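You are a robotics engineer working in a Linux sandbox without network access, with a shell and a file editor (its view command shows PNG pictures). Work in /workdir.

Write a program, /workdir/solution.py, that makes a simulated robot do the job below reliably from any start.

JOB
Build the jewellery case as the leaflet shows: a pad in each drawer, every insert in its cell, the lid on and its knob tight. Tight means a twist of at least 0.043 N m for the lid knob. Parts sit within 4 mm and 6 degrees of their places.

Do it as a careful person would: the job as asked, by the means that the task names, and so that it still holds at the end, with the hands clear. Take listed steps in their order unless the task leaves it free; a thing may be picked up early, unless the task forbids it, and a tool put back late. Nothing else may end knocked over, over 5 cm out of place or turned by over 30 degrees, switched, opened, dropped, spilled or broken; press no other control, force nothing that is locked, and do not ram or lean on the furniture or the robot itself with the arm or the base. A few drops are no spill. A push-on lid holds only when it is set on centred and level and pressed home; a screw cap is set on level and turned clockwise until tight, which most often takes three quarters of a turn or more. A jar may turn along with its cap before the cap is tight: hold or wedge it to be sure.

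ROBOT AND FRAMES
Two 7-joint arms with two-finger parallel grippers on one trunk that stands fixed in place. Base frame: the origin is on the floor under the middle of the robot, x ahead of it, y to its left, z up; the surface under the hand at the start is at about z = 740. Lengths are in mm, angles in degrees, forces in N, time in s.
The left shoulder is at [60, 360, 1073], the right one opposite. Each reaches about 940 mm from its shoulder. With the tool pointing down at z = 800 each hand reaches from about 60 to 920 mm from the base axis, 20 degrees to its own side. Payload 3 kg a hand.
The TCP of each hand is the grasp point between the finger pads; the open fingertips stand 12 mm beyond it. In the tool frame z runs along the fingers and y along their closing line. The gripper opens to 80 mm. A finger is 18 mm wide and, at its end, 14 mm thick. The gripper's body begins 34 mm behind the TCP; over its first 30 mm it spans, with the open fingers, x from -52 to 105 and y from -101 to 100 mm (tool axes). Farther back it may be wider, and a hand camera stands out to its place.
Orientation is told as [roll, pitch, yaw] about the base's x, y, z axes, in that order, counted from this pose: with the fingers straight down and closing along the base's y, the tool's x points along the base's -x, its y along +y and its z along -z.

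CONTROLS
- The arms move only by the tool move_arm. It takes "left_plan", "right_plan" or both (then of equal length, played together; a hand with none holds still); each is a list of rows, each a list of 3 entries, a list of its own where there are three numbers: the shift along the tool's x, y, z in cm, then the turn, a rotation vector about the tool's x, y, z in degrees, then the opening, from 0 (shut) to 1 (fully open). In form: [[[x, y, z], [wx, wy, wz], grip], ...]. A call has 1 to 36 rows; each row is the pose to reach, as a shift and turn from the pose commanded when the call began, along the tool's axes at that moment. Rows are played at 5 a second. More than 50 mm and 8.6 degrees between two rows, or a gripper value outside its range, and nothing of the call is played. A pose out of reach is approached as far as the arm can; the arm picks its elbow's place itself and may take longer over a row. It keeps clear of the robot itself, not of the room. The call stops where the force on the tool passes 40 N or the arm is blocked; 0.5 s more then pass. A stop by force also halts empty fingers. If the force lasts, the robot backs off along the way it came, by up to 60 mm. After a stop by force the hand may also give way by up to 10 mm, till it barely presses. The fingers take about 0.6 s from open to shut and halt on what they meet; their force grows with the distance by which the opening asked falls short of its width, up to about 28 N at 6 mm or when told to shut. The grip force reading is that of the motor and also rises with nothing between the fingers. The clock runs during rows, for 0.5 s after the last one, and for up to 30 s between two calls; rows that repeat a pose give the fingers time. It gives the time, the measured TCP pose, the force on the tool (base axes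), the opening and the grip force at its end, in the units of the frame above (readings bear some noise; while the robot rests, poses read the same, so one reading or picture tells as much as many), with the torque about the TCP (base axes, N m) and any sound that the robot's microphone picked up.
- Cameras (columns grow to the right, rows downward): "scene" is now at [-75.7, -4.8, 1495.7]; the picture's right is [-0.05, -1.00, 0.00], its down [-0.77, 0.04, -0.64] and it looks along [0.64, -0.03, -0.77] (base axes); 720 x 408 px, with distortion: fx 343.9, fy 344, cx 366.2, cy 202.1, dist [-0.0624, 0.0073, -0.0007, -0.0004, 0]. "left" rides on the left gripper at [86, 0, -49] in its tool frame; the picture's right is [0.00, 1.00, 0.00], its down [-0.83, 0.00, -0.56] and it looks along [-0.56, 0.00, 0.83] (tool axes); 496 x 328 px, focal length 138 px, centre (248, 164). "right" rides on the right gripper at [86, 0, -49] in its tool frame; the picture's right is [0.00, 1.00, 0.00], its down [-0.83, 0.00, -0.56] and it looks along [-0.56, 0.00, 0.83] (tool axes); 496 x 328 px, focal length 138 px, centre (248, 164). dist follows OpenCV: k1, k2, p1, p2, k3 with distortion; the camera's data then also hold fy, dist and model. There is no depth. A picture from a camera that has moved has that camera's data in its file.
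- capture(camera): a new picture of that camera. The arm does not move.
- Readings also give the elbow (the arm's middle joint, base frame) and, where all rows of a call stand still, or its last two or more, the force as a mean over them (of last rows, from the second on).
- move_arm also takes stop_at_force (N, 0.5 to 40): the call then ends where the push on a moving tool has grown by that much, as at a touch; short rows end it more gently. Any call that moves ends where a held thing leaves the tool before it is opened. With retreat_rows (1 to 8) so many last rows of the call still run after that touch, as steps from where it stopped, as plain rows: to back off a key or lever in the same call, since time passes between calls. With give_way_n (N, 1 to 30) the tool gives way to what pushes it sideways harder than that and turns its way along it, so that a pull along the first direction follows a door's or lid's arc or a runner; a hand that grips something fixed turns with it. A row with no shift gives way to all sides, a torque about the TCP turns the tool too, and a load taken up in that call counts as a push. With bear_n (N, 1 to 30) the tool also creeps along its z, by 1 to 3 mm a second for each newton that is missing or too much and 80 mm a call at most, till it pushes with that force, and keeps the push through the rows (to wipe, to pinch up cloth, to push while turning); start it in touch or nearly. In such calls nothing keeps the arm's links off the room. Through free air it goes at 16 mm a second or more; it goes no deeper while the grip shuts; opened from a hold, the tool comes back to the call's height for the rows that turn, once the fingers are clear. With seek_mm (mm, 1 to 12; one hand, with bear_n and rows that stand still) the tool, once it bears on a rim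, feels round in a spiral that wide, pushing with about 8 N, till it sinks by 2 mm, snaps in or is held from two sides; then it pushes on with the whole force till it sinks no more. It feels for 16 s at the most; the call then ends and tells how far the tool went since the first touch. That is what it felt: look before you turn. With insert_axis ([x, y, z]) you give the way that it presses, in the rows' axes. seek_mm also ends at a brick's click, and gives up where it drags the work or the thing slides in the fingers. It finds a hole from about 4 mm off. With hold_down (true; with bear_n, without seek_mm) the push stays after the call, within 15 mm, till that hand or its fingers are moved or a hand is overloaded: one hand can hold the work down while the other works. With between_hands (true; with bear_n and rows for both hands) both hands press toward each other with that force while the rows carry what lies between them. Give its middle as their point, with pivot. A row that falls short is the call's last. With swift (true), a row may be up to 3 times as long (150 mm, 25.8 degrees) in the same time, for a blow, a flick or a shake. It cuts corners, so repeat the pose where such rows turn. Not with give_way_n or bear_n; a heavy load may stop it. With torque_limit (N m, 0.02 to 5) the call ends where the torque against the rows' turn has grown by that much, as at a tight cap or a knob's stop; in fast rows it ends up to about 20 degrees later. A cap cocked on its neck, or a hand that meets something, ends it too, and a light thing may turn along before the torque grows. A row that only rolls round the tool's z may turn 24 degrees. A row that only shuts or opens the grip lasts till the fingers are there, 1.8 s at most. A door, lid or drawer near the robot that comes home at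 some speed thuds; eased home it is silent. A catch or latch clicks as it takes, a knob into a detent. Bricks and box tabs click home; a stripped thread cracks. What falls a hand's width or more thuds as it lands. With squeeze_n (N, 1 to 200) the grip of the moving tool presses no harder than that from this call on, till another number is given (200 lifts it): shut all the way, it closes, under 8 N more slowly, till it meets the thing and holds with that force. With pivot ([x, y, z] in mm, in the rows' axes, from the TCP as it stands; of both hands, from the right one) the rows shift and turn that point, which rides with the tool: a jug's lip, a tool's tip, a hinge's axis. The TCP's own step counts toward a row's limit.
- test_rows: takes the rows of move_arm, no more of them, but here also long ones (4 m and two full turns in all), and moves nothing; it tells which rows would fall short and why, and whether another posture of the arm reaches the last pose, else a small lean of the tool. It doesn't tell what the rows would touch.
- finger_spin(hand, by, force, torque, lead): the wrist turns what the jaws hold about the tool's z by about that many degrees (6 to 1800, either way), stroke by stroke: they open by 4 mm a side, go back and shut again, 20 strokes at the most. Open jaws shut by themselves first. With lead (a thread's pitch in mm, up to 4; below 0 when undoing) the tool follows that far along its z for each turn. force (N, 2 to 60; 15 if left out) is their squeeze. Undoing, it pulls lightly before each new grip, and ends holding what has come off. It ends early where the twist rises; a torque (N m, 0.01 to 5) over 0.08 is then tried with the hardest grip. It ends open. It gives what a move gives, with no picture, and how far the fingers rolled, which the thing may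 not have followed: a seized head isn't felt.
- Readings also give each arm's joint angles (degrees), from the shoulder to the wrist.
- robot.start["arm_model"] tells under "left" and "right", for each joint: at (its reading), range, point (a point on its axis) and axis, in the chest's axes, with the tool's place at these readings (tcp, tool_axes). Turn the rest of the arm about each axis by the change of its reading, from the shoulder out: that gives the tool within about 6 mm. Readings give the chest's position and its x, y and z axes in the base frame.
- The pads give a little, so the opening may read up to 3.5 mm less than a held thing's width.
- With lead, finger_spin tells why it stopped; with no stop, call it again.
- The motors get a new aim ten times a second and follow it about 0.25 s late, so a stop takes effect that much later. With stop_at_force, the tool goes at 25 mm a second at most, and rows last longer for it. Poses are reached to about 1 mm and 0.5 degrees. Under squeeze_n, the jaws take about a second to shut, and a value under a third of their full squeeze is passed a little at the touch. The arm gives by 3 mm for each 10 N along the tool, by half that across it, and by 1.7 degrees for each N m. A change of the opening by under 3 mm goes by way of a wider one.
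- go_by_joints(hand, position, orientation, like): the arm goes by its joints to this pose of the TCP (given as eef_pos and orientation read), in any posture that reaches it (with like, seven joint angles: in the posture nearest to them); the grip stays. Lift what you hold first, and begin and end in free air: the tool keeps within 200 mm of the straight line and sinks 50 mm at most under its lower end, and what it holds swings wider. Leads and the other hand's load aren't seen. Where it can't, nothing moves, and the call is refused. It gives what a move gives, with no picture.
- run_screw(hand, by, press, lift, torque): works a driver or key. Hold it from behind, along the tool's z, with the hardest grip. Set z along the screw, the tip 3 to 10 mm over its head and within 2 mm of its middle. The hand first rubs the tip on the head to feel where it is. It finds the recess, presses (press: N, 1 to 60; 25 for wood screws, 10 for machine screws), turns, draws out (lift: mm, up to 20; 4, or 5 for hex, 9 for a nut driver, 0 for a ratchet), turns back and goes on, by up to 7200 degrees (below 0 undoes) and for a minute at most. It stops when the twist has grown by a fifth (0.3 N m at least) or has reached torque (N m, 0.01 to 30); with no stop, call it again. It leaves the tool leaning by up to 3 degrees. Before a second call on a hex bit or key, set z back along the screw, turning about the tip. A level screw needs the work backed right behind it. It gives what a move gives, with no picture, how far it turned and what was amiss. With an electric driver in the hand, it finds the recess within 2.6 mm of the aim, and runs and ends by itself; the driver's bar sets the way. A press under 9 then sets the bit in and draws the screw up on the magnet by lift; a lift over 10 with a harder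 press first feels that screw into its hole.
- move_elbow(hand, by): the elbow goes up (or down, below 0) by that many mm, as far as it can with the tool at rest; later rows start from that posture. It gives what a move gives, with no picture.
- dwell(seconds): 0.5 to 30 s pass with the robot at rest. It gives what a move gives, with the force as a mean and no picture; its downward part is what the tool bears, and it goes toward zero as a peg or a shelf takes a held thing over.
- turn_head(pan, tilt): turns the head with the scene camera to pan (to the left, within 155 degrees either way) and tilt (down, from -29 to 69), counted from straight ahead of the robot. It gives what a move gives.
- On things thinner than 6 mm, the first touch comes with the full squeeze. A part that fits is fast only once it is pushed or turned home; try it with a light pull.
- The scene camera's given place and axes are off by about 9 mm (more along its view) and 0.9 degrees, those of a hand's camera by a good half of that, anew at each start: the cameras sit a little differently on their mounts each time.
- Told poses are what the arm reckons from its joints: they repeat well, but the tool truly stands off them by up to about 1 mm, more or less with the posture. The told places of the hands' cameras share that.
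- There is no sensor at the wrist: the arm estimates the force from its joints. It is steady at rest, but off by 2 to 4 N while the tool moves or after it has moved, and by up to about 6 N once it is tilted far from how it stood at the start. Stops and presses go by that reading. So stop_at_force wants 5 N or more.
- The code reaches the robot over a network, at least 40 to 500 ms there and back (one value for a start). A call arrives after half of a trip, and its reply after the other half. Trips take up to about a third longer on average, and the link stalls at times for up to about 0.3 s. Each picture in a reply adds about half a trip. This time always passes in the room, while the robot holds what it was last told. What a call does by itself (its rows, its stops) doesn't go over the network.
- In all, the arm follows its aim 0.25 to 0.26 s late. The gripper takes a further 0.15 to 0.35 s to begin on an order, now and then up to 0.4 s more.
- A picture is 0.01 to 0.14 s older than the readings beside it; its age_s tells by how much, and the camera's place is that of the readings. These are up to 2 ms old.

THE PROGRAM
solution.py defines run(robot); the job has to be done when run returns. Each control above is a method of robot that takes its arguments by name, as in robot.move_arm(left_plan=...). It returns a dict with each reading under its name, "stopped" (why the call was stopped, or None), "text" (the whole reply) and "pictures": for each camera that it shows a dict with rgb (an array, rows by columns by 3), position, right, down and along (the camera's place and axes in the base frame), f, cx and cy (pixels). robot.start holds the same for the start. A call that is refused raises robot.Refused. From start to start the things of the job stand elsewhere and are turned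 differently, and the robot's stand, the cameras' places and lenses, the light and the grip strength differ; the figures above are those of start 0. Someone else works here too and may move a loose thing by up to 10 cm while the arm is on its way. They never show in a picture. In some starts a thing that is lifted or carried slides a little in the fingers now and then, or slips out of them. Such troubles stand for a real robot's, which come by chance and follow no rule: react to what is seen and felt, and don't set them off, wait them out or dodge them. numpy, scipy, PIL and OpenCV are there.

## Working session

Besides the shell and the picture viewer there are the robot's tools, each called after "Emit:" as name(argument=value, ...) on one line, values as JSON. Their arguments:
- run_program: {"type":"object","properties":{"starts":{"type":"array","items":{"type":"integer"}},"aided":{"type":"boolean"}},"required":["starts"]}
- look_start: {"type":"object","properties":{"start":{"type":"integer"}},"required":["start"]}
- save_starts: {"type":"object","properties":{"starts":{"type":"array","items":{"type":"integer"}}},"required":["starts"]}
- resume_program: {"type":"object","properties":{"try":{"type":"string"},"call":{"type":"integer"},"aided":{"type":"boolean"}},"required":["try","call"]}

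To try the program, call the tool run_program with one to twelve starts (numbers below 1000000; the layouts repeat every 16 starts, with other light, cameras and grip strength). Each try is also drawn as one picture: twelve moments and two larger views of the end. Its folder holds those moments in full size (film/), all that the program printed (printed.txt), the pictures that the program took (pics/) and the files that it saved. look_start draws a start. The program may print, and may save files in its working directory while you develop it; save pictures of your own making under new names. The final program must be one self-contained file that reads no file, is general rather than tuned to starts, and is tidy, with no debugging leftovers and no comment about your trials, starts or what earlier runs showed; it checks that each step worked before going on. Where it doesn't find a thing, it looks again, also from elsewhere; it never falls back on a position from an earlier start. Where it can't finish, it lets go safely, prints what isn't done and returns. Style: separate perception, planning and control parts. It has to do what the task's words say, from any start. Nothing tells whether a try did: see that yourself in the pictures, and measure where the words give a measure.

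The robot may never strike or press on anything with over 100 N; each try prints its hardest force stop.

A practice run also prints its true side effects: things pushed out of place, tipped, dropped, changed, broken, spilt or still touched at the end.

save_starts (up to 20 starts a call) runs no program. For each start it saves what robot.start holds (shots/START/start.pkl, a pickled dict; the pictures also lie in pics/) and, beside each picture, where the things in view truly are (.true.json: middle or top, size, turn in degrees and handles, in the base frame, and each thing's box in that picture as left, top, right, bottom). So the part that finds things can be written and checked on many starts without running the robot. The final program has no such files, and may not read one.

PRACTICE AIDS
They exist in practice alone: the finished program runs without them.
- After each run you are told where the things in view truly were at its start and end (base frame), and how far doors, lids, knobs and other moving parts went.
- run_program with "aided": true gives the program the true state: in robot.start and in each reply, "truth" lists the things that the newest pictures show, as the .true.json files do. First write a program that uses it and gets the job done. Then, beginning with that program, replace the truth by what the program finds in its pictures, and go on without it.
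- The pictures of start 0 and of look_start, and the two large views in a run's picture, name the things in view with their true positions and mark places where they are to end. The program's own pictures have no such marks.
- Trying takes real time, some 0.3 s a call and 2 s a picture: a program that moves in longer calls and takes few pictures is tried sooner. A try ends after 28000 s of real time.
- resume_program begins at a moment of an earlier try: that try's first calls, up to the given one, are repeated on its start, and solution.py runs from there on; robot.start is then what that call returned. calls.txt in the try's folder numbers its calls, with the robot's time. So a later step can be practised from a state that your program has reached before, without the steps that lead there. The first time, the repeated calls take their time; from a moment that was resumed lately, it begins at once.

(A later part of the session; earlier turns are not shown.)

```bash
cd /workdir && cat src/42_plan.py
```

```text
def lattice(xs, ys, z, pitch=7.0):
    x, y = (np.linspace(low, high, int(np.ceil((high - low) / pitch)) + 1) for low, high in (xs, ys))
    return np.array(list(itertools.product(x, y, [z])))


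BODY_POINTS = np.concatenate([
    lattice((-23, 23), (-101, 101), -34), lattice((-33, 33), (-103, 103), -65, 12),
    lattice((-54, -23), (-20, 20), -42), lattice((23, 70), (-8, 8), -62), lattice((70, 110), (-24, 24), -44),
    lattice((-50, 50), (-100, 100), -110, 25), lattice((-60, 60), (-60, 60), -200, 40)])
FINGER_POINTS = np.concatenate([lattice((-9, 9), (0, 14), TIP, 4), lattice((-10, 10), (14, 19), -8), lattice((-11, 11), (19, 27), -24)])
PAD_POINTS = np.array(list(itertools.product((-7, -3, 3, 7), [0], TIP - np.array([1, 4, 8, 13]))))


def hand_points(opening):
    """Points on the underside of the gripper, in the tool frame."""
    finger = FINGER_POINTS + (0, opening / 2, 0)
    return np.concatenate([BODY_POINTS, finger, finger * (1, -1, 1)])


def base_points(shape):
    low, high = shape.vertices.min(axis=0), shape.vertices.max(axis=0)
    return lattice((low[0], high[0]), (low[1], high[1]), 0, 12)


def outline_points(shape):
    return np.concatenate([base_points(shape), base_points(shape) + shape.height * UP])


def apart(a, b):
    """The gap between two things, seen from above."""
    return cdist(*(apply(thing.pose, outline_points(thing.shape))[:, :2] for thing in (a, b))).min()


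class Space:
    """How high the table is covered, leaving out some things and those that ride on them.

    Round a given spot it is told finely, with the hollows of the things; else things count as solid blocks."""

    def __init__(self, bench, without=(), spot=None):
        self.grid = WHOLE_TABLE if spot is None else Grid(spot[:2] - 300, spot[:2] + 300, 1.25)
        things = bench.without(without).things
        bodies = [apply(thing.pose, body.vertices) for thing in things for body in ([thing.shape] if spot is None else thing.shape.solids)]
        heights = relief(bodies, self.grid, bench.ground)
        self.tight, self.wide = (cv2.dilate(heights, np.ones((size, size), np.uint8)) for size in (3, 9))

    def clearance(self, points):
        """The least height of the points over what lies under or beside them."""
        return (points[:, 2] - self.wide[self.grid.cells(points)]).min()

    def cost(self, points, least=1.4):
        cells = self.grid.cells(points)
        if (points[:, 2] - self.tight[cells]).min() < least:
            return np.inf
        return float((points[:, 2] - self.wide[cells]).min() < least)


class Grasp:
    """A way to hold a part: the fingertips at a spot of its frame, closing across the given width.

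    With a skew the open fingers come down turned by that angle, and the part turns to them as they shut.
    For a part that isn't upright, the spot and the angles are told in another frame on it."""

    def __init__(self, spot, yaw, width, pitch=0.0, skew=0.0, cost=0.0, frame=np.eye(4)):
        x, y, self.tips = self.spot = np.array(spot, float)
        lean, twist = np.radians([abs(pitch), abs(skew)])
        self.pose = frame @ tool_pose((x, y, self.tips + 9 * np.sin(lean) + 5 * np.cos(lean)), yaw, pitch) @ shift(z=5 - TIP)
        self.width, self.skew = width, turn(z=skew)
        self.opening = min((width + 18 * np.sin(twist)) / np.cos(twist) + 11, FULL_OPENING)
        self.cost = cost + abs(pitch) / 20 + abs(skew) / 12
        self.points = hand_points(self.opening)

    def on(self, thing):
        """The tool's pose when the fingers shut on the thing."""
        return thing.pose @ self.skew @ self.pose


def block_grasps(shape, tips, **options):
    return [Grasp((0, 0, tips), yaw, shape.size[1 - yaw // 90 % 2], **options) for yaw in (0, 90, 180, 270)]


def fitting_grasps(shape):
    """The grasps with which a part can be put in its place."""
    if shape is PAD:
        return [Grasp((0, y, 6), yaw, shape.size[0], cost=abs(y) / 20) for y in (0, -15, 15) for yaw in (90, 270)]
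    if shape is DRAWER:
        return [Grasp((0, -2, 16), 90, DRAWER_SIZE[0], pitch=-8)]
    if shape is LONG_DIVIDER:
        return [Grasp((0, 0, 12.5), yaw, 2.4) for yaw in (0, 180)]
    if shape is SHORT_DIVIDER:
        return [Grasp((x, 0, 12.5), yaw, 2.4) for x in (-20, 20) for yaw in (0, 180)]
    if shape is ROLL:
        return [Grasp((0, 0, 6), yaw, shape.size[0]) for yaw in (90, 270)]
    if shape in (STUD_PAD, PILLOW):
        return block_grasps(shape, 6 + (shape is PILLOW))
    if shape is LID:
        return [Grasp((0, 0, 13.6), yaw, 5, cost=0.5 * bool(yaw % 180)) for yaw in range(0, 360, 30)]
    if shape is KNOB:
        return [Grasp((0, 0, 6), yaw, 23.2) for yaw in range(0, 360, 30)]
    return []


def moving_grasps(shape):
    """The grasps with which a part can be moved on the table."""
    grasps = []
    for pitch in (0, 15, -15, 30, -30):
        if shape is CASE:
            grasps += [Grasp((x, side * (CASE_SIZE[1] / 2 - 3), 45), yaw, 6, pitch, cost=abs(x) / 10)
                       for x in (0, -12, 12) for side in (-1, 1) for yaw in (0, 180)]
        elif shape in (PAD, DRAWER):
            grasps += [Grasp((0, y, shape.height / 4), yaw, shape.size[0], pitch, cost=abs(y) / 25)
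                       for y in (0, -20, 20, -38, 38) for yaw in (90, 270)]
            if shape is DRAWER:
                grasps += [Grasp((0, DRAWER_SIZE[1] / 2 - 0.9, 19), yaw, 1.8, pitch, cost=2) for yaw in (0, 180)]
        elif shape is ROLL:
            grasps += block_grasps(shape, 3, pitch=pitch)
            grasps += [Grasp((0, 0, 3), yaw, shape.size[1], pitch, skew) for yaw in (0, 180) for skew in (-45, -30, -15, 15, 30, 45)]
        elif shape in (STUD_PAD, PILLOW):
            grasps += [grasp for skew in (0, -20, 20) for grasp in block_grasps(shape, shape.height / 4, pitch=pitch, skew=skew)]
        elif shape is KNOB:
            grasps += [Grasp((0, 0, 6), yaw, 23.2, pitch) for yaw in range(0, 360, 20)]
        elif shape is LID and abs(pitch) < 20:
            grasps += [Grasp((0, 0, 13.6), yaw, 5, pitch, cost=abs(pitch) / 10) for yaw in range(0, 360, 30)]
    return grasps


def shoves(shape):
    """The fingertips just off the middle of a part's sides, from where they can push it over the table.

    They are shut for a small part, and spread along the wall for the case."""
    if shape is CASE:
        return [Grasp(apply(turn(z=side), (CASE_SIZE[side // 90 % 2] / 2 + 16, 0, tips)), side + yaw, 69)
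                for side in (0, 90, 180, 270) for yaw in (0, 180) for tips in (44, 54)]
    grasps = []
    for side, yaw, pitch in itertools.product((0, 90, 180, 270), (0, 90, 180, 270), (0, 15, -15, 30, -30)):
        fingers = 16 if yaw % 180 else 9 + shape.height * np.tan(np.radians(abs(pitch)))
        x, y, _ = apply(turn(z=side), (shape.size[side // 90 % 2] / 2 + fingers + 5, 0, 0))
        grasps.append(Grasp((x, y, min(4, shape.height / 4)), side + yaw, 0, pitch))
    return grasps if shape in (PAD, ROLL, STUD_PAD, PILLOW) else []


def level_frame(thing, across):
    """The frame at a thing's middle, told in the thing's own, whose y is that direction and whose x is level."""
    ahead = np.cross(across, UP) / np.linalg.norm(np.cross(across, UP))
    return inverse(thing.pose) @ make_pose(thing.centre, np.c_[ahead, across, np.cross(ahead, across)])


def loose_grasps(thing):
    """The grasps for a thing that may lie any way up: across each of its narrow axes that is about level."""
    shape, grasps = thing.shape, []
    if shape in (CASE, LID):
        return MOVING_GRASPS[shape]
    outline, planes = outline_points(shape), Solid(shape.vertices, shape.colour).planes
    for axis, sign in itertools.product(range(3), (-1, 1)):
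        width = shape.size[axis]
        if width > 62 or abs(thing.pose[2, axis]) > 0.55:
            continue
        frame, pads = level_frame(thing, sign * thing.pose[:3, axis]), PAD_POINTS + (0, max(width / 2 - 1.5, 0), 0)
        length, _, height = np.ptp(apply(inverse(frame), shape.vertices), axis=0)
        heights = np.arange(least_clearance(shape) + 0.6, height, max(1.5, height / 12)) - height / 2
        for x, tips, pitch in itertools.product(np.array((0, -0.2, 0.2, -0.35, 0.35)) * length, heights, PITCHES):
            grasp = Grasp((x, 0, tips), 0, width, pitch, frame=frame)
            hold = (apply(grasp.pose, pads) @ planes[:, :3].T + planes[:, 3] < 0).all(axis=1).mean()
            ahead, _, deep = apply(inverse(grasp.pose), outline).T
            if hold >= 0.25 and not ((deep < -30) & (ahead > -58)).any():
                grasp.cost = abs(pitch) / 100 + abs(x) / 40 + 1.5 * (1 - hold)
                grasps.append(grasp)
    return grasps


def turns_to_go(shape, pose):
    """How many quarter turns it takes to get a shape upright from a level pose."""
    if shape in DIVIDERS:
        return 0 if pose[2, 2] > 0.7 else 1 if abs(pose[2, 1]) > 0.7 else np.inf
    return 0 if shape in (PAD, PILLOW) and pose[2, 2] < -0.7 else round(tilt_of(pose) / 90)


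def landing(shape, grasp):
    """The best way to let a shape go over the table: its cost, the pose then, and the pose in which it comes to rest.

    Where the hand can't lean far enough, the shape is set on an edge from which it tips the rest of the way."""
    best = (np.inf, None, None)
    for angles in ((0, 0), (90, 0), (-90, 0), (0, 90), (0, -90), (180, 0)):
        rest = resting(shape, turn(*angles) @ shift(*-shape.middle))
        cost = 4 * turns_to_go(shape, rest) + (rest[2, :3] @ shape.middle + rest[2, 3] - TABLE_Z) / 25
        axis = np.cross((rest @ grasp.pose)[:3, 2], -UP)
        lean, axis = 180 - tilt_of(rest @ grasp.pose), axis / (np.linalg.norm(axis) + 1e-9)
        for left in np.arange(0, min(lean, 56) + 1, 4) if cost < best[0] else ():
            pose = resting(shape, turn(*axis * left) @ rest)
            foot = np.abs((turn(*axis * (left * (2 if shape is KNOB else 1.25) + 2)) @ rest)[2, :3]) / shape.size
            if foot.argmax() != np.abs(rest[2, :3]).argmax():
                break
            if lean - left < 62 and apply(pose @ grasp.pose, grasp.points)[:, 2].min() > TABLE_Z + least_clearance(shape):
                best = min(best, (cost + left / 25 + (lean - left) / 100, pose, rest), key=lambda option: option[0])
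                break
    return best


def least_clearance(shape):
    """How near the fingertips may come to the table. A flat divider is pinched with them all but on it."""
    return -0.5 if shape in DIVIDERS else 1.4


SHAPES = (CASE, DRAWER, PAD, LONG_DIVIDER, SHORT_DIVIDER, ROLL, STUD_PAD, PILLOW, LID, KNOB)
FITTING_GRASPS = {shape: fitting_grasps(shape) for shape in SHAPES}
MOVING_GRASPS = {shape: moving_grasps(shape) for shape in SHAPES}
SHOVES = {shape: shoves(shape) for shape in SHAPES}
DRAWER_FRONT_GRASP = Grasp((0, -41, 17), 90, DRAWER_SIZE[0], pitch=-8)
PITCHES = (-38, -25, -12, 0, 15, 30, 42, 50, 60)
DROPPED_IN = (PAD, ROLL, STUD_PAD, PILLOW)      # these leave no room for the fingers, which stay over the rim
SQUEEZE = {DRAWER: 9, PILLOW: 6}                # in N; other parts bear the whole grip
PINCH = 7                                       # in N, for a divider that is held from edge to edge


class Place:
    """Where a part belongs: its seat in a host, and the height of the rim over which it goes in.

    A part whose seat is close to a wall goes in that far off it along y."""

    def __init__(self, name, shape, host, seat, rim, off_wall=0.0):
        self.name, self.shape, self.host, self.seat, self.rim, self.off_wall = name, shape, host, seat, rim, off_wall
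        self.part, self.begun = None, None

    def way(self, grasp, seat):
        """The part's poses in the host's frame, from just before it enters to where the fingers let go.

        A drawer goes in with one corner first, is brought against that side of its bay and then turned straight."""
        if self.shape is DRAWER:
            side = -1 if seat[0, 3] > 0 else 1
            corner = shift(side * DRAWER_SIZE[0] / 2, DRAWER_SIZE[1] / 2)
            steps = [(-6, -3, 9), (6.5, -3, 9), (6.5, 1.5, 9), (7, 1.5, 0), (32, 0.7, 0)]
            return [seat @ shift(side * aside, depth - DRAWER_SIZE[1], 1.4) @ corner @ turn(z=side * yaw) @ inverse(corner)
                    for depth, aside, yaw in steps]
        depth = self.rim - seat[2, 3]
        release = raised(seat, depth + 1.2 - grasp.tips if self.shape in DROPPED_IN else 0)
        return [shift(y=self.off_wall) @ pose for pose in (raised(seat, depth + 7), release)] + [release]

    def drawn(self, out):
        """The seat of a drawer that stands out of its bay by so much. Past its middle, its front sinks to the table."""
        sill = shift(0, -CASE_SIZE[1] / 2, BAY_FLOOR)
        slope = np.degrees(np.arcsin(BAY_FLOOR / out)) if out > DRAWER_SIZE[1] / 2 + 2 else 0
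        return sill @ turn(x=slope) @ inverse(sill) @ shift(y=-out) @ self.seat

    def stands_out(self, pose):
        """By how much a drawer at that pose stands out of the bay."""
        return (self.seat - inverse(self.host.pose) @ pose)[1, 3]

    def threshold(self):
        """Where a drawer stands on the table in front of its bay."""
        return self.host.pose @ shift(0, -DRAWER_SIZE[1] - 16, -BAY_FLOOR) @ self.seat

    def is_ready_for(self, thing):
        return self.shape is not DRAWER or (np.abs(to_vector(shift(y=-6) @ inverse(self.threshold()) @ thing.pose)) < (8, 26, 2, 3, 3, 12)).all()

    def seat_of(self, thing):
        """The seat in or just over which a fallen part lies, or None."""
        pose = inverse(self.host.pose) @ thing.pose
        if self.shape is DRAWER:
            out = self.stands_out(thing.pose)
            return self.drawn(out) if -8 < out < DRAWER_SIZE[1] - 14 and close(pose, self.drawn(out), 8, 8) else None
        seat = min(self.seats(), key=lambda seat: gap(seat, pose)[1])
        offset = np.abs(apply(pose, self.shape.middle) - apply(seat, self.shape.middle))
        if self.shape is ROLL:
            fits = (offset < (5, 8.1, 6)).all()
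        elif self.shape is KNOB:
            fits = (offset < (3, 3, 5)).all() and tilt_of(pose) < 12
        else:
            fits = self.shape in DROPPED_IN and (offset < (5, 5, 16)).all() and mismatch(self.shape, seat, pose) < 22
        return seat if fits else None

    def seats(self):
        return [self.seat @ turn(z=angle) for angle in self.shape.symmetry]


def leaflet_places(case, drawers, lid):
    """The places in the leaflet's order."""
    rim, cell_x, cell_y = CASE_SIZE[2], 52.8, 25.1
    places = [Place("a pad in a drawer", PAD, drawer, shift(z=DRAWER_FLOOR), DRAWER_SIZE[2]) for drawer in drawers]
    places += [Place("a drawer in its bay", DRAWER, case, shift(bay * BAY_PITCH, (DRAWER_SIZE[1] - CASE_SIZE[1]) / 2, BAY_FLOOR), rim)
               for bay in (0, -1, 1)]
    places += [Place("the long divider", LONG_DIVIDER, case, shift(z=TRAY_FLOOR), rim)]
    places += [Place("a short divider", SHORT_DIVIDER, case, standing(x, 0, TRAY_FLOOR, 90), rim) for x in (-SLOT_X, SLOT_X)]
< truncated lines 284-392 >
...t_down(self, held, spots):
        """A way to lay the thing of a plan on one of the free spots, as upright as its grasp allows, and its pose at rest."""
        space, (_, pose, rest) = Space(self.bench, [held.thing]), landing(held.thing.shape, held.grasp)
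        near = (spot for spot in spots if 280 < np.linalg.norm(spot[1:3] - held.arm.reach.shoulder[:2]) < 660)
        for _, x, y, yaw in itertools.islice(near, 2500) if pose is not None else ():
            plan = self.put_down([held._replace(cost=0)], standing(x, y, 0, yaw) @ pose, space)
            if plan and plan.cost < 0.4:
                return plan, standing(x, y, 0, yaw) @ rest
        return None

    def turn_over(self, thing, reserved):
        """The same for a fallen thing that has yet to be picked up, or None."""
        space, options = Space(self.bench, [thing], thing.centre), []
        for pick in self.picks(thing, loose_grasps(thing), space):
            tool = pick.grasp.on(thing)
            if all(self.pose_cost(pick.arm, make_pose(back * way_up(tool)) @ tool, pick.grasp, space) < np.inf for back in (12, 25, 40)):
                options.append(pick._replace(cost=pick.cost + landing(thing.shape, pick.grasp)[0]))
        spots = self.free_spots(thing, reserved, 90)
        note("options", len(options), [round(plan.cost, 1) for plan in sorted(options, key=lambda plan: plan.cost)[:3]])
        ways = (self.set_down(pick, spots) for pick in sorted(options, key=lambda plan: plan.cost)[:20])
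        return next(filter(None, ways), None)

    def hand_over(self, divider, place):
        """For a divider that lies flat: one hand's plan to pinch its end and hold it out aslant, and the other's to take it to its place."""
        fine, space, options = Space(self.bench, [divider], divider.centre), Space(self.bench, [divider, place.host]), []
        for end in (-1, 1):
            frame = level_frame(divider, np.cross(divider.pose[:3, 0] * end, UP))
            pinch = Grasp((6 - divider.shape.size[0] / 2, 0, -1.2), 0, divider.shape.height, frame=frame)
            grasp = Grasp((-end * max(0.0, 79 - divider.shape.size[0] / 2), 0, 12.5), 90 - 90 * end, 2.4)
            for give, yaw, lean in itertools.product(self.picks(divider, [pinch], fine), (-90, 90), (-45, 45)):
                taker, meeting = next(arm for arm in self.arms if arm is not give.arm), standing(*MEETING, yaw) @ turn(x=lean)
                giving, taking = meeting @ pinch.pose, meeting @ grasp.pose
                if giving[2, 2] < 0 < give.arm.reach.side * (giving - taking)[1, 3]:
                    cost = give.cost + give.arm.reach.cost(giving) + taker.reach.cost(taking)
                    take = self.deliver(place, [Plan(cost, taker, divider, grasp, None)], space)
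                    options += [(give._replace(goal=meeting), take)] * (take is not None)
        return min(options, key=lambda pair: pair[1].cost, default=None)

    def shove(self, thing, onward):
        """A way to push a thing over the table to where onward() gives the least cost for going on, or None."""
        start, space, plans = thing.pose, Space(self.bench, [thing]), []
        ways, outline = self.picks(thing, SHOVES[thing.shape], space), base_points(thing.shape) + (0, 0, 2)
        for heading in np.array([(1, 0), (-1, 0), (0, 1), (0, -1)]):
            picks = [pick for pick in ways if pick.grasp.spot[:2] @ heading < -1][:8]
            for distance in range(20, 170, 10):
                goal = start @ shift(*heading * distance)
                picks, under = [pick for pick in picks if self.put_down([pick], goal, space)], apply(goal, outline)
                if not picks or space.cost(under) == np.inf or self.bench.ground.room_at(under).min() < 3:
                    break
                thing.pose, plan = goal @ shift(*heading * -10), self.put_down(picks, goal, space)
                plans.append(plan._replace(cost=plan.cost + onward() + distance / 100))
        thing.pose = start
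        return cheapest(plans)

    def shove_free(self, thing):
        """A way to push a part to where it can be picked up, or None."""
        space = Space(self.bench, [thing])
        return self.shove(thing, lambda: cost_of(cheapest(self.picks(thing, MOVING_GRASPS[thing.shape], space))))

    def movable(self, thing):
        return bool(self.picks(thing, MOVING_GRASPS[thing.shape]) or self.shove_free(thing))

    def room_for(self, thing, reserved, places):
        """A way to get a neighbour away that keeps the hand from a thing, the tallest first, or None.

        The case is only pushed, and no farther than its places can still be served."""
        surroundings = Thing(CASE_ROOM, standing(*thing.centre[:2], TABLE_Z, yaw_of(thing.pose)))
        for other in sorted(self.bench.loose(), key=lambda other: -other.shape.height):
            before = apart(other, thing)

            def onward():
                after = apart(other, thing)
                serving = sum(self.serving_cost(place) for place in places if place.host is other and place.shape is not DRAWER)
                return max(110 - after, 0) / 15 + serving if after > before + 8 else np.inf

            if other is not thing and overlap(other, thing) < 0.6 and before < (100 if other.shape is CASE else 60):
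                plan = self.shove(other, onward) if other.shape is CASE else self.move_aside(other, reserved + [surroundings])
                if plan is not None:
                    return plan
        return None

    def room_round(self, spots, yaw, with_lane):
        """How much bare table is left round the case, and round its lane, at each of the spots."""
        corners = list(itertools.product((-80, 0, 80), (85, 0, -160) if with_lane else (50, -50)))
        return self.bench.ground.room_at(spots[:, None] + corners @ turn(z=yaw)[:2, :2].T).min(axis=1)

    def stands_well(self, case, place):
        """Whether the place can be filled with the case where it is."""
        room = self.room_round(case.position[None, :2], yaw_of(case.pose), True)[0] if place.shape is DRAWER else 1
        return room > 0 and Planner(self.bench.without(self.in_lane(case, case.pose)), self.arms).serving_cost(place) < np.inf

    def rough_sites(self, case, with_lane):
        """Poses for the case on the bare table, those with the fewest things in the way first."""
        things = [thing for thing in self.bench.things if thing.host is None and thing is not case]
        outlines = [apply(thing.pose, base_points(thing.shape))[:, :2] for thing in things]
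        centres = np.array(list(itertools.product(np.arange(360.0, 760, 20), np.arange(-260.0, 261, 20))))
        choices = [(case.position[None, :2], yaw_of(case.pose), 0.0)] + [(centres, yaw, 1.5) for yaw in range(0, 360, 15)]
        sites = []
        for spots, yaw, cost in choices:
            axes = turn(z=yaw)[:2, :2]
            costs = cost + np.where(self.room_round(spots, yaw, with_lane) > 12, 0, np.inf)
            for arm in self.arms:
                costs = costs + (np.linalg.norm(spots - arm.reach.shoulder[:2], axis=1) - 620).clip(0) / 50
            for thing, outline in zip(things, outlines):
                local = (outline - spots[:, None]) @ axes
                beside = (np.abs(local) - CASE_SIZE[:2] / 2).max(axis=2).min(axis=1)
                blocks = (beside < 14) | with_lane & in_lane(local).any(axis=1)
                costs = costs + np.where(blocks, {RACK: np.inf, LID: 2.5}.get(thing.shape, 1.2), 0.3 * (beside < 45))
            sites += [(cost, x, y, yaw) for cost, (x, y) in zip(costs, spots) if cost < np.inf]
        return sorted(sites)

    def in_lane(self, case, site):
        """The loose things that lie where the drawers go in, with the case at that site."""
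        return [thing for thing in self.bench.loose()
                if thing is not case and in_lane(apply(inverse(site) @ thing.pose, base_points(thing.shape))).any()]

    def in_the_way(self, case, site):
        """The loose things that lie on a site, or could not be picked up with the case on it."""
        start, blockers = case.pose, []
        case.pose, margin = site, 0 if close(start, site, 5, 4) else 14
        for thing in self.bench.loose():
            local = apply(inverse(site) @ thing.pose, base_points(thing.shape))[:, :2]
            if thing is not case and ((np.abs(local) - CASE_SIZE[:2] / 2).max(axis=1).min() < margin
                                      or not self.picks(thing, FITTING_GRASPS[thing.shape]) and not self.movable(thing)):
                blockers.append(thing)
        case.pose = start
        return blockers

    def site_cost(self, case, site, places, with_lane):
        """How much work it is to do the places with the case at that site."""
        blockers = set(self.in_the_way(case, site) + self.in_lane(case, site) * with_lane)
        cleared = Planner(self.bench.without(blockers), self.arms)
        cost = sum({LID: 2.5}.get(thing.shape, 1.2) + 20 * (not self.movable(thing)) for thing in blockers)
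        if not close(case.pose, site, 5, 4):
            move = cleared.put_down(cleared.picks(case, MOVING_GRASPS[CASE]), site, Space(cleared.bench, [case]))
            cost += 1.5 + cost_of(move)
        start, spare = case.pose, [thing for thing in cleared.bench.things if thing.host is None or thing.host.shape is RACK]
        case.pose = site
        for place in places if cost < np.inf else ():
            thing = next((thing for thing in spare if thing.shape is place.shape), None)
            plan = thing and cleared.direct(thing, place)
            spare = [other for other in spare if other is not thing]
            cost += min(plan.cost, 3) / 3 if plan else 1.2
            if place.host is case and (not plan or place.shape is DRAWER):
                cost += cleared.serving_cost(place)
            if cost == np.inf:
                break
        case.pose = start
        return cost

    def site(self, case, places, with_lane):
        """The best pose for the case in which to do the remaining places, or None."""
        tried, best = [], (np.inf, None)
        for rough, x, y, yaw in self.rough_sites(case, with_lane):
            if len(tried) >= (14 if best[0] < 20 else 60):
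                break
            if all(np.hypot(x - u, y - v) > 45 or abs(wrap(yaw - w)) > 25 for u, v, w in tried):
                tried.append((x, y, yaw))
                site = standing(x, y, TABLE_Z, yaw)
                best = min(best, (self.site_cost(case, site, places, with_lane), site), key=lambda pair: pair[0])
        note("site", len(tried), best[0], None if best[1] is None else (best[1][:2, 3], yaw_of(best[1])))
        return best[1]

    def flight(self, arm, goal):
        """The corners of a way to the goal on which the empty hand clears everything."""
        points, space = hand_points(max(arm.opening, arm.grip)), Space(self.bench)
        level = 14 + max(pose[2, 3] - space.clearance(apply(pose, points)) for pose in [arm.aim] + arm.reach.leg(arm.aim, goal, 15))
        return [raised(pose, level - pose[2, 3]) for pose in (arm.aim, goal) if pose[2, 3] < level - 0.5] + [goal]

    def carriage(self, arm, goal):
        """Rows that carry a load to the goal without haste, no higher than need be and clear of the table's edge."""
        load, space = arm.load, Space(self.bench, [arm.load])
        under = apply(load.seat, base_points(load.shape))
        points = np.concatenate([hand_points(arm.opening), apply(load.seat, load.shape.vertices), under])
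        line = [arm.aim] + arm.reach.leg(arm.aim, goal, 16)
        sideways, count = np.cross((goal - arm.aim)[:3, 3], UP), len(line)

        def bent(bulge):
            return [make_pose(sideways * bulge * np.sin(np.pi * k / (count - 1))) @ pose for k, pose in enumerate(line)]

        def cost(bulge):
            below = np.concatenate([apply(pose, under) for pose in bent(bulge)])
            covered, edge = space.tight[WHOLE_TABLE.cells(below)] > TABLE_Z, self.bench.ground.room_at(below) < 20
            reach = max(arm.reach.cost(pose) for pose in bent(bulge))
            return covered.mean() + 3 * edge.mean() + 0.3 * abs(bulge) + 0.05 * min(reach, 100)

        poses = bent(min((0, 0.12, -0.12, 0.25, -0.25, 0.4, -0.4), key=cost))
        needs = np.array([pose[2, 3] - space.clearance(apply(pose, points)) + 12 for pose in poses])
        needs[[0, -1]] = np.maximum(needs[[0, -1]], (arm.aim[2, 3], goal[2, 3]))
        levels = (needs - 14 * (np.abs(np.subtract.outer(range(count), range(count))) - 1).clip(0)).max(axis=1)
        poses = [raised(pose, level - pose[2, 3]) for pose, level in zip(poses, levels)]
        return arm.reach.leg(arm.aim, poses[0], 14) + poses + arm.reach.leg(poses[-1], goal, 14)

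    def vantages(self, arm, spot, height, top):
        """Poses from which the camera, that high over a spot, sees it from above and from three sides; the hand stays over the top."""
        space, points, poses = Space(self.bench, [arm.tool]), hand_points(FULL_OPENING), []
        middle = arm.reach.wrist_middle + arm.reach.bearing(make_pose(spot))
        sense = np.copysign(1, arm.reach.wrist_turn(arm.aim))
        for turned, slant in ((115, 0.55), (0, 0.15), (0, 0.55), (-115, 0.55)):
            for extra, share in itertools.product((0, -25, 25, -50, 50), (1, 0.6)):
                pose = tool_pose((*spot[:2], max(spot[2] + height - 49, top + 35)), middle + sense * turned + extra)
                pose = pose @ shift(x=share * slant * height - 86)
                lift = max(0.0, 25 - space.clearance(apply(pose, points)))
                if lift < 70 and arm.reach.cost(raised(pose, lift)) < np.inf:
                    poses.append(raised(pose, lift))
                    break
        return poses

    def lookout(self, arm, tool, top, backs):
        """A pose over the given one, and drawn back from it, from which the camera looks nearly straight down at that spot."""
        level = tool_pose((*tool[:2, 3], max(top + 65, TABLE_Z + 110)), tool_yaw(tool))
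        space, points = Space(self.bench, [arm.tool]), hand_points(FULL_OPENING)
        for axes, back in itertools.product((level[:3, :3], tool[:3, :3]), backs):
            look = make_pose((level @ shift(x=-back))[:3, 3], axes)
            lift = max(0.0, 12 - space.clearance(apply(look, points)))
            if lift < 25 and arm.reach.cost(raised(look, lift)) < np.inf:
                break
        return raised(look, lift)

    def pressing_pose(self, arm, thing, spot):
        """The pose in which the shut fingertips touch a spot on a fitted part, or None if the hand can't get down there."""
        space, points = Space(self.bench, [thing.host.host or thing.host]), hand_points(0)
        poses = (tool_pose(spot + TIP * UP, tool_yaw(arm.aim) + yaw) for yaw in (0, 90, -90))
        return next((pose for pose in poses if arm.reach.cost(pose) + space.cost(apply(raised(pose, -2), points[:len(BODY_POINTS)])) < np.inf), None)
```

```bash
cd /workdir && cat src/50_arm.py; sed -n 417,424p runs/022_start44/calls.txt | cut -c1-400; echo; sed -n 602,609p runs/022_start45/calls.txt | cut -c1-400; ls runs/022_start45 | head -20; cat dev/debug.py
```

```text
# ========================================================================================= control


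class Setback(Exception):
    """A step didn't work, and the job goes on from how things are."""


class Stuck(Exception):
    """The job can't go on."""


class Arm:
    """One arm with its gripper and its camera."""

    def __init__(self, robot, name, bench):
        self.robot, self.name, self.bench = robot, name, bench
        self.reach = Reach(robot.start, name)
        self.tool = Thing(hand_shape(FULL_OPENING), np.eye(4))
        self.read(robot.start)
        self.aim, self.grip = self.pose, min(self.opening, FULL_OPENING)
        self.camera = Camera(robot.start["pictures"][name], self.pose)
        self.load, self.grasp, self.held_opening, self.parked = None, None, 0.0, False

    def read(self, reply):
        angles = Rotation.from_euler("xyz", reply[self.name + "_orientation"], degrees=True)
        self.pose = self.tool.pose = make_pose(reply[self.name + "_eef_pos"], angles.as_matrix()) @ TOOL_DOWN
        self.opening, self.joints = reply[self.name + "_opening"], reply[self.name + "_joint angles"]
        self.force = np.array(reply[self.name + "_wrist_force"], float)
        self.reply = reply

    def send(self, poses, **options):
        """One call with a row for each pose. True if the last one was reached without a stop."""
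        steps = [to_vector(inverse(self.aim) @ pose) for pose in poses]
        rows = [[(step[:3] / 10).tolist(), step[3:].tolist(), self.grip / FULL_OPENING] for step in steps]
        self.read(self.robot.move_arm(**{self.name + "_plan": rows}, **options))
        distance, angle = gap(poses[-1], self.pose)
        reached = not self.reply["stopped"] and distance < 6 and angle < 3
        self.aim = poses[-1] if reached and "bear_n" not in options else self.pose
        return reached

    def play(self, poses, grip=None, **options):
        """Plays rows through the poses. True if the last one was reached without a stop."""
        self.grip = self.grip if grip is None else float(np.clip(grip, 0, FULL_OPENING))
        reached = True
        while poses and reached:
            count = next((k + 1 for k, pose in enumerate(poses[:36]) if gap(self.aim, pose)[1] > 130), 36)
            reached, poses = self.send(poses[:count], **options), poses[count:]
        if self.load is not None:
            self.check_load()
        return reached

    def check_load(self):
        if "left the tool" in (self.reply["stopped"] or ""):
            self.send([self.aim] * 8)
        if self.opening < max(self.held_opening / 2, self.held_opening - 12):
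            note("DROPPED", self.load, self.load.position, self.opening)
            self.bench.lost, self.load = self.load, None
            self.bench.lost.ride(None)
            raise Setback(f"the {self.bench.lost.shape.name} slipped out of the fingers")

    @property
    def wound_up(self):
        """Whether the elbow has swung far round from the top."""
        return abs(self.joints[2]) > 60 and abs(self.joints[1]) > 10

    def unwind(self):
        """Brings the elbow back to the top. The tool swings on the way, so it must be in free air."""
        angles = Rotation.from_matrix((self.aim @ TOOL_DOWN)[:3, :3]).as_euler("xyz", degrees=True)
        try:
            self.read(self.robot.go_by_joints(hand=self.name, position=self.aim[:3, 3].tolist(), orientation=angles.tolist(),
                                              like=self.reach.posture(self.aim)))
        except self.robot.Refused as why:
            note("refused", why)
            self.read(self.robot.move_elbow(hand=self.name, by=200))
        self.aim = self.pose
        note("unwound", self.name, self.joints)

    def go(self, *goals, grip=None, step=45.0, rest=0, **options):
        """Straight legs through the goals, with so many still rows at the end."""
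        poses = [self.aim]
        for goal in goals:
            poses += self.reach.leg(poses[-1], goal, step)
        return self.play(poses[1:] + [poses[-1]] * rest, grip, **options)

    def arrive(self, goal, run_up, points, tries=5):
        """Comes to the goal by way of the run-up, and again with a corrected aim while the joints'
        friction leaves the points (in the tool frame) off to the side."""
        aim, direction = goal, run_up / np.linalg.norm(run_up)
        for _ in range(tries):
            if not self.go(make_pose(run_up) @ aim, aim, step=10, rest=3):
                return False
            error = apply(self.pose, points) - apply(goal, points)
            note("arrive", np.abs(error).max(axis=0))
            if np.abs(error - np.outer(error @ direction, direction)).max() < 0.35:
                break
            aim = aim @ between(np.eye(4), inverse(self.pose) @ goal, 0.8)
        return True

    def feel(self, move, force=7.0, step=3.0):
        """Shifts the tool, stopping at a touch. Returns by how much it fell short."""
        start, length = self.aim, np.linalg.norm(move)
        before, count = self.pose[:3, 3], int(np.ceil(length / step))
        self.play([make_pose(move * k / count) @ start for k in range(1, count + 1)], stop_at_force=force)
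        note("feel", move, self.pose[:3, 3] - before, self.force, bool(self.reply["stopped"]))
        return length - (self.pose[:3, 3] - before) @ move / length

    def press(self, force, **options):
        """Bears straight down with that force."""
        down = self.aim[:3, :3].T @ -UP
        self.play([self.aim] * 8, bear_n=force, insert_axis=down.tolist(), **options)
        note("press", force, options, self.pose[:3, 3], self.force, _told(self.reply))

    def spin(self, degrees, torque):
        """Turns what is between the fingers clockwise and lets go of it. True if the twist rose to the torque."""
        self.read(self.robot.finger_spin(hand=self.name, by=degrees, force=15, torque=torque, lead=THREAD_PITCH))
        self.aim, self.grip = self.pose, self.opening
        note("spin", self.pose[:3, 3], self.reply["stopped"], _told(self.reply))
        return "twist" in self.reply["text"]

    def set_grip(self, opening, squeeze=200):
        self.play([self.aim], opening, squeeze_n=squeeze)

    def take(self, thing, grasp):
        """Shuts the fingers on a thing. False, with the fingers open again, if they don't find its width."""
        self.set_grip(0, PINCH if thing.shape in DIVIDERS and grasp.width > 10 else SQUEEZE.get(thing.shape, 200))
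        if thing.shape is PILLOW:
            self.play([self.aim] * 6)
        note("grip", thing, self.opening, grasp.width, self.reply[self.name + "_gripper_force"])
        least = grasp.width / 2 if thing.shape is PILLOW else max(grasp.width - 4, 0.4)
        if not least < self.opening < grasp.width + 2:
            self.set_grip(max(grasp.opening, self.opening + 5))
            return False
        offset = to_vector(inverse(grasp.on(thing)) @ self.pose) * (1, 0, 1, 0, 1, 0)
        thing.host, thing.seat = self.tool, inverse(grasp.pose @ from_vector(offset))
        self.load, self.grasp, self.held_opening = thing, grasp, self.opening
        return True

    def let_go(self, host, seat, play=7.0):
        """Opens the fingers by so much and leaves the load at its seat in the host, or on the table."""
        self.load.host, self.load.seat, self.load = host, seat, None
        self.set_grip(self.grasp.width + play)

    def look(self):
        picture = self.robot.capture(camera=self.name)["pictures"][self.name]
        return View(picture, self.camera, self.pose, self.opening, self.bench)
417 890.0 s move_arm
418 891.6 s move_arm
419 898.4 s move_arm
420 900.9 s move_arm
421 902.1 s move_arm
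422 903.4 s move_arm
423 904.6 s move_arm
424 909.3 s move_arm

602 1231.9 s move_arm
603 1233.5 s move_arm
604 1239.9 s move_arm
605 1242.3 s move_arm
606 1243.5 s move_arm
607 1244.3 s move_arm
608 1245.5 s move_arm
609 1249.3 s move_arm
calls.txt
film
film.png
log.txt
look000.pkl
look001.pkl
look002.pkl
look003.pkl
look004.pkl
look005.pkl
look006.pkl
look007.pkl
look008.pkl
look009.pkl
look010.after
look010.pkl
look011.after
look011.pkl
look012.after
look012.pkl


# ---- development only
import pickle, os, sys, types, io, time, traceback
np.set_printoptions(precision=2, suppress=True, linewidth=200)
_S = dict(calls=0, t=0, looks=0, bench=None)
_log = open("log.txt", "w")
_SHAPES = {s.name: s for s in (CASE, LID, KNOB, FULL_RACK, DRAWER, PAD, ROLL, STUD_PAD, PILLOW, RACK, LONG_DIVIDER, SHORT_DIVIDER)}


def _fmt(a):
    if isinstance(a, Thing): return a.shape.name
    if isinstance(a, View): return "v%d" % getattr(a, "n", -1)
    if isinstance(a, (float, np.floating)): return "%.2f" % a
    if isinstance(a, (tuple, list)): return "(" + ",".join(_fmt(b) for b in a) + ")"
    return str(a)


def _told(reply):
    return [l[:230] for l in reply["text"].split("\n") if l and not l.startswith(("left_", "right_", "chest", "head", "t:"))]


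def note(*a):
    _log.write("[%d %.0f] " % (_S["calls"], _S["t"]) + " ".join(_fmt(b) for b in a) + "\n"); _log.flush()
    if isinstance(a[-1], View) and hasattr(a[-1], "n"):
        pickle.dump([(t.shape.name, t.pose) for t in _S["bench"].things], open("look%03d.after" % a[-1].n, "wb"))


class _Proxy:
    def __init__(self, robot): self._r, self.start, self.Refused = robot, robot.start, robot.Refused
    def __getattr__(self, name):
        def call(**kw):
            reply = getattr(self._r, name)(**kw)
            _S["calls"] += 1; _S["t"] = reply.get("t", _S["t"]); _S["reply"] = reply
            if reply.get("stopped") and name != "finger_spin" and "stop_at_force" not in kw: note("STOPPED", reply["stopped"])
            extra = [l for l in reply["text"].split("\n") if l.lower().startswith(("sound", "heard", "micro"))]
            if extra: note("SOUND", *extra)
            return reply
        return call


_look = Arm.look
def _dev_look(self):
    view = _look(self); view.n = _S["looks"]; _S["looks"] += 1
    things = [(t.shape.name, t.pose) for t in _S["bench"].things]
    note("JOINTS", self.name, [int(j) for j in self.joints])
    pickle.dump(dict(pic=_S["reply"]["pictures"][self.name], pose=self.pose, op=self.opening, arm=self.name, cam=dict(self.camera.__dict__),
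                     things=things, hosts=[None if t.host is None else _S['bench'].things.index(t.host) if t.host in _S['bench'].things else -1 for t in _S['bench'].things], call=_S["calls"], truth=_S["reply"].get("truth")), open("look%03d.pkl" % view.n, "wb"))
    truth = _S["reply"].get("truth")
    if truth and self.load is not None:
        t = self.load; mid = apply(t.pose, (t.shape.vertices.min(axis=0) + t.shape.vertices.max(axis=0)) / 2)
        items = truth["things"] if isinstance(truth, dict) else truth
        best = min((i for i in items if "centre" in i), key=lambda i: np.linalg.norm(mid - i["centre"]))
        if np.linalg.norm(mid - best["centre"]) < 25:
            note("TRUE", best["name"], "tool-axes", (best["centre"] - mid) @ self.pose[:3, :3], "yaw", wrap(best.get("yaw", 0) - yaw_of(t.pose), 90), "tilt", best.get("tilt"))
    return view
Arm.look = _dev_look


class _P(pickle.Pickler):
    def persistent_id(self, o):
        if isinstance(o, _Proxy): return "robot"
        if isinstance(o, type) and o.__name__ == "Refused": return "robot"
        if isinstance(o, Shape) and o.name in _SHAPES: return o.name
        if isinstance(o, type) and globals().get(o.__name__) is o and o.__module__ == __name__: return "class " + o.__name__


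def checkpoint(builder):
    note("CHECKPOINT")
    for arm in builder.arms: arm.reply = {k: v for k, v in arm.reply.items() if k != "pictures"}
    _P(open("state%d.pkl" % _S["calls"], "wb")).dump((builder, _S["calls"], _S["looks"]))


def run(robot):
    robot = _Proxy(robot)
    if "arm_model" not in robot.start or robot.start["t"] > 0:
        class U(pickle.Unpickler):
            def persistent_load(self, i): return robot if i == "robot" else globals()[i[6:]] if i.startswith("class ") else _SHAPES[i]
        builder, _S["calls"], _S["looks"] = U(open("/workdir/runs/" + RESUME + ".pkl", "rb")).load()
    else:
        builder = Builder(robot)
    _S["bench"] = builder.bench
    t0 = time.process_time()
    try:
        builder.refusal = robot.Refused; builder.__dict__.setdefault("pressed", set()); builder.bench.__dict__.setdefault("misses", collections.Counter())
        globals().get("experiment", Builder.build)(builder)
    except Exception:
        note("EXC", traceback.format_exc()[-900:]); print(traceback.format_exc().strip().split("\n")[-1][-100:])
    if "experiment" not in globals(): builder.withdraw()
    note("cpu", time.process_time() - t0)
```

```bash
cd /workdir && cp -r src src_022 && sed -n 799,806p runs/022_start48/calls.txt && head -3 runs/022_start48/calls.txt && cat > dev/raw1.py <<'EOF'
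import numpy as np
def run(robot):
    def tr(reply, tag):
        t = reply.get("truth") or []
        t = t["things"] if isinstance(t, dict) else t
        print(tag, reply.get("t"), reply["right_eef_pos"], reply["right_orientation"], reply["right_opening"], reply["right_wrist_force"], reply.get("stopped"), [l for l in reply["text"].split("\n") if l.startswith("heard")])
        for i in t:
            if "stud" in i["name"]: print("    ", {k: v for k, v in i.items() if k in ("name", "centre", "tilt", "yaw")})
    tr(robot.start, "start")
    tr(robot.capture(camera="right"), "cap")
    tr(robot.capture(camera="scene"), "cap")
    z = [[0,0,0],[0,0,0]]
    tr(robot.move_arm(right_plan=[z + [(45.7+9)/80]], squeeze_n=200), "open")
    tr(robot.capture(camera="right"), "cap")
    tr(robot.capture(camera="scene"), "cap")
    tr(robot.dwell(seconds=1), "dwell")
    tr(robot.capture(camera="right"), "cap")
    tr(robot.capture(camera="scene"), "cap")
EOF
cp dev/raw1.py solution.py
```

```text
799 1895.0 s move_arm
800 1896.4 s move_arm
801 1903.1 s move_arm
802 1905.7 s move_arm
803 1907.5 s move_arm
804 1908.5 s move_arm
805 1909.8 s move_arm
806 1913.8 s move_arm
1 3.3 s move_arm
2 5.9 s move_arm
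3 9.7 s move_arm
```

Emit:
resume_program(try="022_start48", call=802, aided=true)

```text
start 48: the program crashed; ended at 1906 s after 1 calls; force stops 1, the hardest at 40 N; side effects: jc studs1 is still touched; picture: runs/023_start48/film.png
truly, at the start (base frame, mm): jewellery case middle [618.0, -116.0, 774.0], turned 87.0 degrees; small drawer middle [503.0, -53.0, 755.0], turned 10.0 degrees; drawer pad middle [677.0, 41.0, 748.0], turned -125.0 degrees; small drawer middle [399.0, 27.0, 755.0], turned -15.0 degrees; drawer pad middle [642.0, 149.0, 748.0], turned 88.0 degrees; small drawer middle [456.0, 169.0, 755.0], turned 158.0 degrees; drawer pad middle [613.0, 236.0, 748.0], turned 100.0 degrees; long divider middle [542.0, 378.0, 759.0], turned 1.0 degrees; short divider middle [543.0, 346.0, 759.0], turned 1.0 degrees; short divider middle [544.0, 314.0, 759.0], turned 1.0 degrees; ring roll middle [659.0, -529.0, 748.0], turned -32.0 degrees; ring roll middle [406.0, -405.0, 748.0], turned -30.0 degrees; ring roll middle [524.0, -454.0, 748.0], turned 70.0 degrees; watch pillow middle [410.0, -89.0, 753.0], turned 120.0 degrees; stud pad middle [469.0, -321.0, 748.0], turned -170.0 degrees; watch pillow middle [486.0, -207.0, 753.0], turned -3.0 degrees
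truly, at the end (base frame, mm): jewellery case middle [575.0, -87.0, 774.0], turned 179.0 degrees; small drawer middle [631.0, -81.0, 759.0], turned 179.0 degrees; drawer pad middle [519.0, -84.0, 754.0], turned -1.0 degrees; small drawer middle [520.0, -79.0, 759.0], turned 179.0 degrees; drawer pad middle [632.0, -86.0, 754.0], turned 179.0 degrees; small drawer middle [576.0, -80.0, 759.0], turned 179.0 degrees; drawer pad middle [576.0, -85.0, 754.0], turned 179.0 degrees; long divider middle [575.0, -87.0, 793.0], turned -1.0 degrees; short divider middle [602.0, -88.0, 793.0], turned -91.0 degrees; short divider middle [549.0, -86.0, 793.0], turned -91.0 degrees; ring roll middle [628.0, -63.0, 787.0], turned 179.0 degrees; ring roll middle [628.0, -47.0, 787.0], turned -1.0 degrees; ring roll middle [628.0, -79.0, 787.0], turned -1.0 degrees; watch pillow middle [410.0, -89.0, 753.0], turned 120.0 degrees; stud pad middle [133.0, -72.0, 759.0], turned -150.0 degrees; watch pillow middle [486.0, -207.0, 753.0], turned -3.0 degrees
start 1905.7 [142.9, -65.8, 766.3] [-0.2, 58.1, 29.8] 45.7 [1.0, 1.1, 5.5] None []
     {'name': 'stud pad', 'centre': [133.0, -72.0, 759.0], 'yaw': -150.0, 'tilt': 32}
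Traceback (most recent call last):
  File "solution.py", line 10, in run
    tr(robot.capture(camera="right"), "cap")
    ~~^^^^^^^^^^^^^^^^^^^^^^^^^^^^^^^^^^^^^^
  File "solution.py", line 6, in tr
    print(tag, reply.get("t"), reply["right_eef_pos"], reply["right_orientation"], reply["right_opening"], reply["right_wrist_force"], reply.get("stopped"), [l for l in reply["text"].split("\n") if l.startswith("heard")])
                               ~~~~~^^^^^^^^^^^^^^^^^
KeyError: 'right_eef_pos'
```

```bash
cd /workdir && grep -n -A8 "^def resting" src/*.py; sed -n 284,393p src/42_plan.py
```

```text
src/36_fallen.py:189:def resting(shape, pose, level=TABLE_Z):
src/36_fallen.py-190-    """The pose, let down or lifted till the shape just touches that level."""
src/36_fallen.py-191-    return raised(pose, level - apply(pose, shape.vertices)[:, 2].min())
src/36_fallen.py-192-
src/36_fallen.py-193-
src/36_fallen.py-194-def levelled(shape, pose):
src/36_fallen.py-195-    """The nearest pose at which one of a shape's axes is plumb."""
src/36_fallen.py-196-    axis = np.abs(pose[2, :3]).argmax()
src/36_fallen.py-197-    plumb = pose[:3, axis] * np.sign(pose[2, axis])
    places += [Place("a ring roll", ROLL, case, shift(-cell_x, 16 * side - cell_y, TRAY_FLOOR), rim, -2 * side)
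               for side in (-1, 1, 0)]
    places += [Place("a stud pad", STUD_PAD, case, shift(x, -cell_y, TRAY_FLOOR), rim) for x in (0, cell_x)]
    places += [Place("a watch pillow", PILLOW, case, shift(x, cell_y, TRAY_FLOOR), rim) for x in (0, cell_x)]
    return places + [Place("the lid", LID, case, shift(z=rim - LID_SKIRT), rim),
                     Place("the knob", KNOB, lid, shift(z=KNOB_HOME + THREAD_LENGTH), STUD_TOP)]


Plan = collections.namedtuple("Plan", "cost arm thing grasp goal")
MEETING = (540, 0, 900)      # where one hand passes a divider to the other
LANE = Shape("lane", [box(224, (-195, -50), (0, 1), "none")])
CASE_ROOM = Shape("room round the case", [box(*(CASE_SIZE[:2] + 50), (0, 1), "none")])


def in_lane(points):
    """Whether points of the case's frame lie where the drawers go in."""
    return (np.abs(points[..., 0]) < 108) & (points[..., 1] < 0) & (points[..., 1] > -195)


def cost_of(plan):
    return np.inf if plan is None else plan.cost


def cheapest(plans):
    return min((plan for plan in plans if cost_of(plan) < np.inf), key=cost_of, default=None)


class Planner:
    """Chooses the arm, the grasp and, where things must make room, free places for them."""

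    def __init__(self, bench, arms):
        self.bench, self.arms = bench, arms

    @staticmethod
    def pose_cost(arm, tool, grasp, space, least=1.4):
        cost = arm.reach.cost(tool)
        return cost + space.cost(apply(tool, grasp.points), least) if cost < np.inf else cost

    def picks(self, thing, grasps, space=None):
        """The ways to pick a thing up, as plans without a goal."""
        space = space or Space(self.bench, [thing.host or thing])
        least, misses = least_clearance(thing.shape), self.bench.misses
        plans = [Plan(grasp.cost + misses[thing, grasp] ** 2 / 4 + self.pose_cost(arm, grasp.on(thing), grasp, space, least), arm, thing, grasp, None)
                 for grasp in grasps for arm in self.arms]
        return sorted((plan for plan in plans if plan.cost < np.inf), key=lambda plan: plan.cost)

    def deliver(self, place, picks, space):
        """The best of the picks, completed by the seat in which it can put the thing, or None."""
        best = None
        for pick, seat in itertools.product(picks, place.seats()):
            if best is not None and pick.cost >= best.cost:
                break
            poses = place.way(pick.grasp, seat) + [shift(y=-DRAWER_SIZE[1] - 45) @ seat] * (place.shape is DRAWER)
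            cost = pick.cost + max(self.pose_cost(pick.arm, place.host.pose @ pose @ pick.grasp.pose, pick.grasp, space) for pose in poses)
            if cost < (np.inf if best is None else best.cost):
                best = pick._replace(cost=cost, goal=seat)
        return best

    def direct(self, thing, place):
        """The best way to take a thing to its place in one go (a drawer: first to its threshold), or None."""
        if not place.is_ready_for(thing):
            return self.put_down(self.picks(thing, MOVING_GRASPS[DRAWER]), place.threshold(), Space(self.bench, [thing]))
        picks = self.picks(thing, FITTING_GRASPS[thing.shape])
        return self.deliver(place, picks, Space(self.bench, [thing, place.host])) if picks else None

    def service(self, place):
        """The best arm and grasp with which to put a part in that place, or None."""
        picks = [Plan(0, arm, None, grasp, None) for arm in self.arms for grasp in FITTING_GRASPS[place.shape]]
        return self.deliver(place, picks, Space(self.bench, [place.host]))

    def serving_cost(self, place):
        return cost_of(self.service(place))

    def put_down(self, picks, pose, space):
        """The best of the picks with which the thing can be stood at a pose, or None."""
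        costs = [self.pose_cost(pick.arm, pose @ pick.grasp.pose, pick.grasp, space, least_clearance(pick.thing.shape)) for pick in picks]
        return cheapest(pick._replace(cost=pick.cost + cost, goal=pose) for pick, cost in zip(picks, costs))

    def free_spots(self, thing, reserved, wanted=40):
        """Poses on the table that leave room round the thing, the roomy and near ones first."""
        taken = np.zeros(WHOLE_TABLE.x.shape, np.uint8)
        for other in self.bench.things + reserved:
            if other is not thing and not other.rides(thing):
                WHOLE_TABLE.paint(taken, apply(other.pose, other.shape.vertices))
        room = np.minimum(ndimage.distance_transform_edt(taken == 0) * WHOLE_TABLE.cell, self.bench.ground.room)
        centres = np.c_[WHOLE_TABLE.x[::6, ::6].ravel(), WHOLE_TABLE.y[::6, ::6].ravel()]
        centres = centres[room[WHOLE_TABLE.cells(centres)] > thing.shape.size[:2].min() / 2 + 8]
        spots = []
        for yaw in range(0, 360, 30):
            outline = apply(turn(z=yaw), base_points(thing.shape))[:, :2]
            least = room[WHOLE_TABLE.cells(centres[:, None] + outline)].min(axis=1)
            costs = (wanted - least.clip(0, wanted)) / 8 + np.linalg.norm(centres - thing.position[:2], axis=1) / 200
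            spots += [(cost, x, y, yaw) for cost, (x, y) in zip(costs[least > 10], centres[least > 10])]
        return sorted(spots)

    def move_aside(self, thing, reserved, onward=lambda: 0.0):
        """A way to move a thing to the free spot at which onward() gives the least cost for going on, or None."""
        picks, start, best = self.picks(thing, MOVING_GRASPS[thing.shape])[:12], thing.pose, None
        space = Space(self.bench, [thing])
        for spot_cost, x, y, yaw in self.free_spots(thing, reserved) if picks else ():
            if spot_cost + picks[0].cost + 1 > cost_of(best):
                break
            thing.pose = standing(x, y, TABLE_Z, yaw)
            plan = self.put_down(picks, thing.pose, space)
            best = cheapest([best, plan and plan._replace(cost=spot_cost + plan.cost + onward())])
        thing.pose = start
        return best

    def set_down(self, held, spots):
        """A way to lay the thing of a plan on one of the free spots, as upright as its grasp allows, and its pose at rest."""
```

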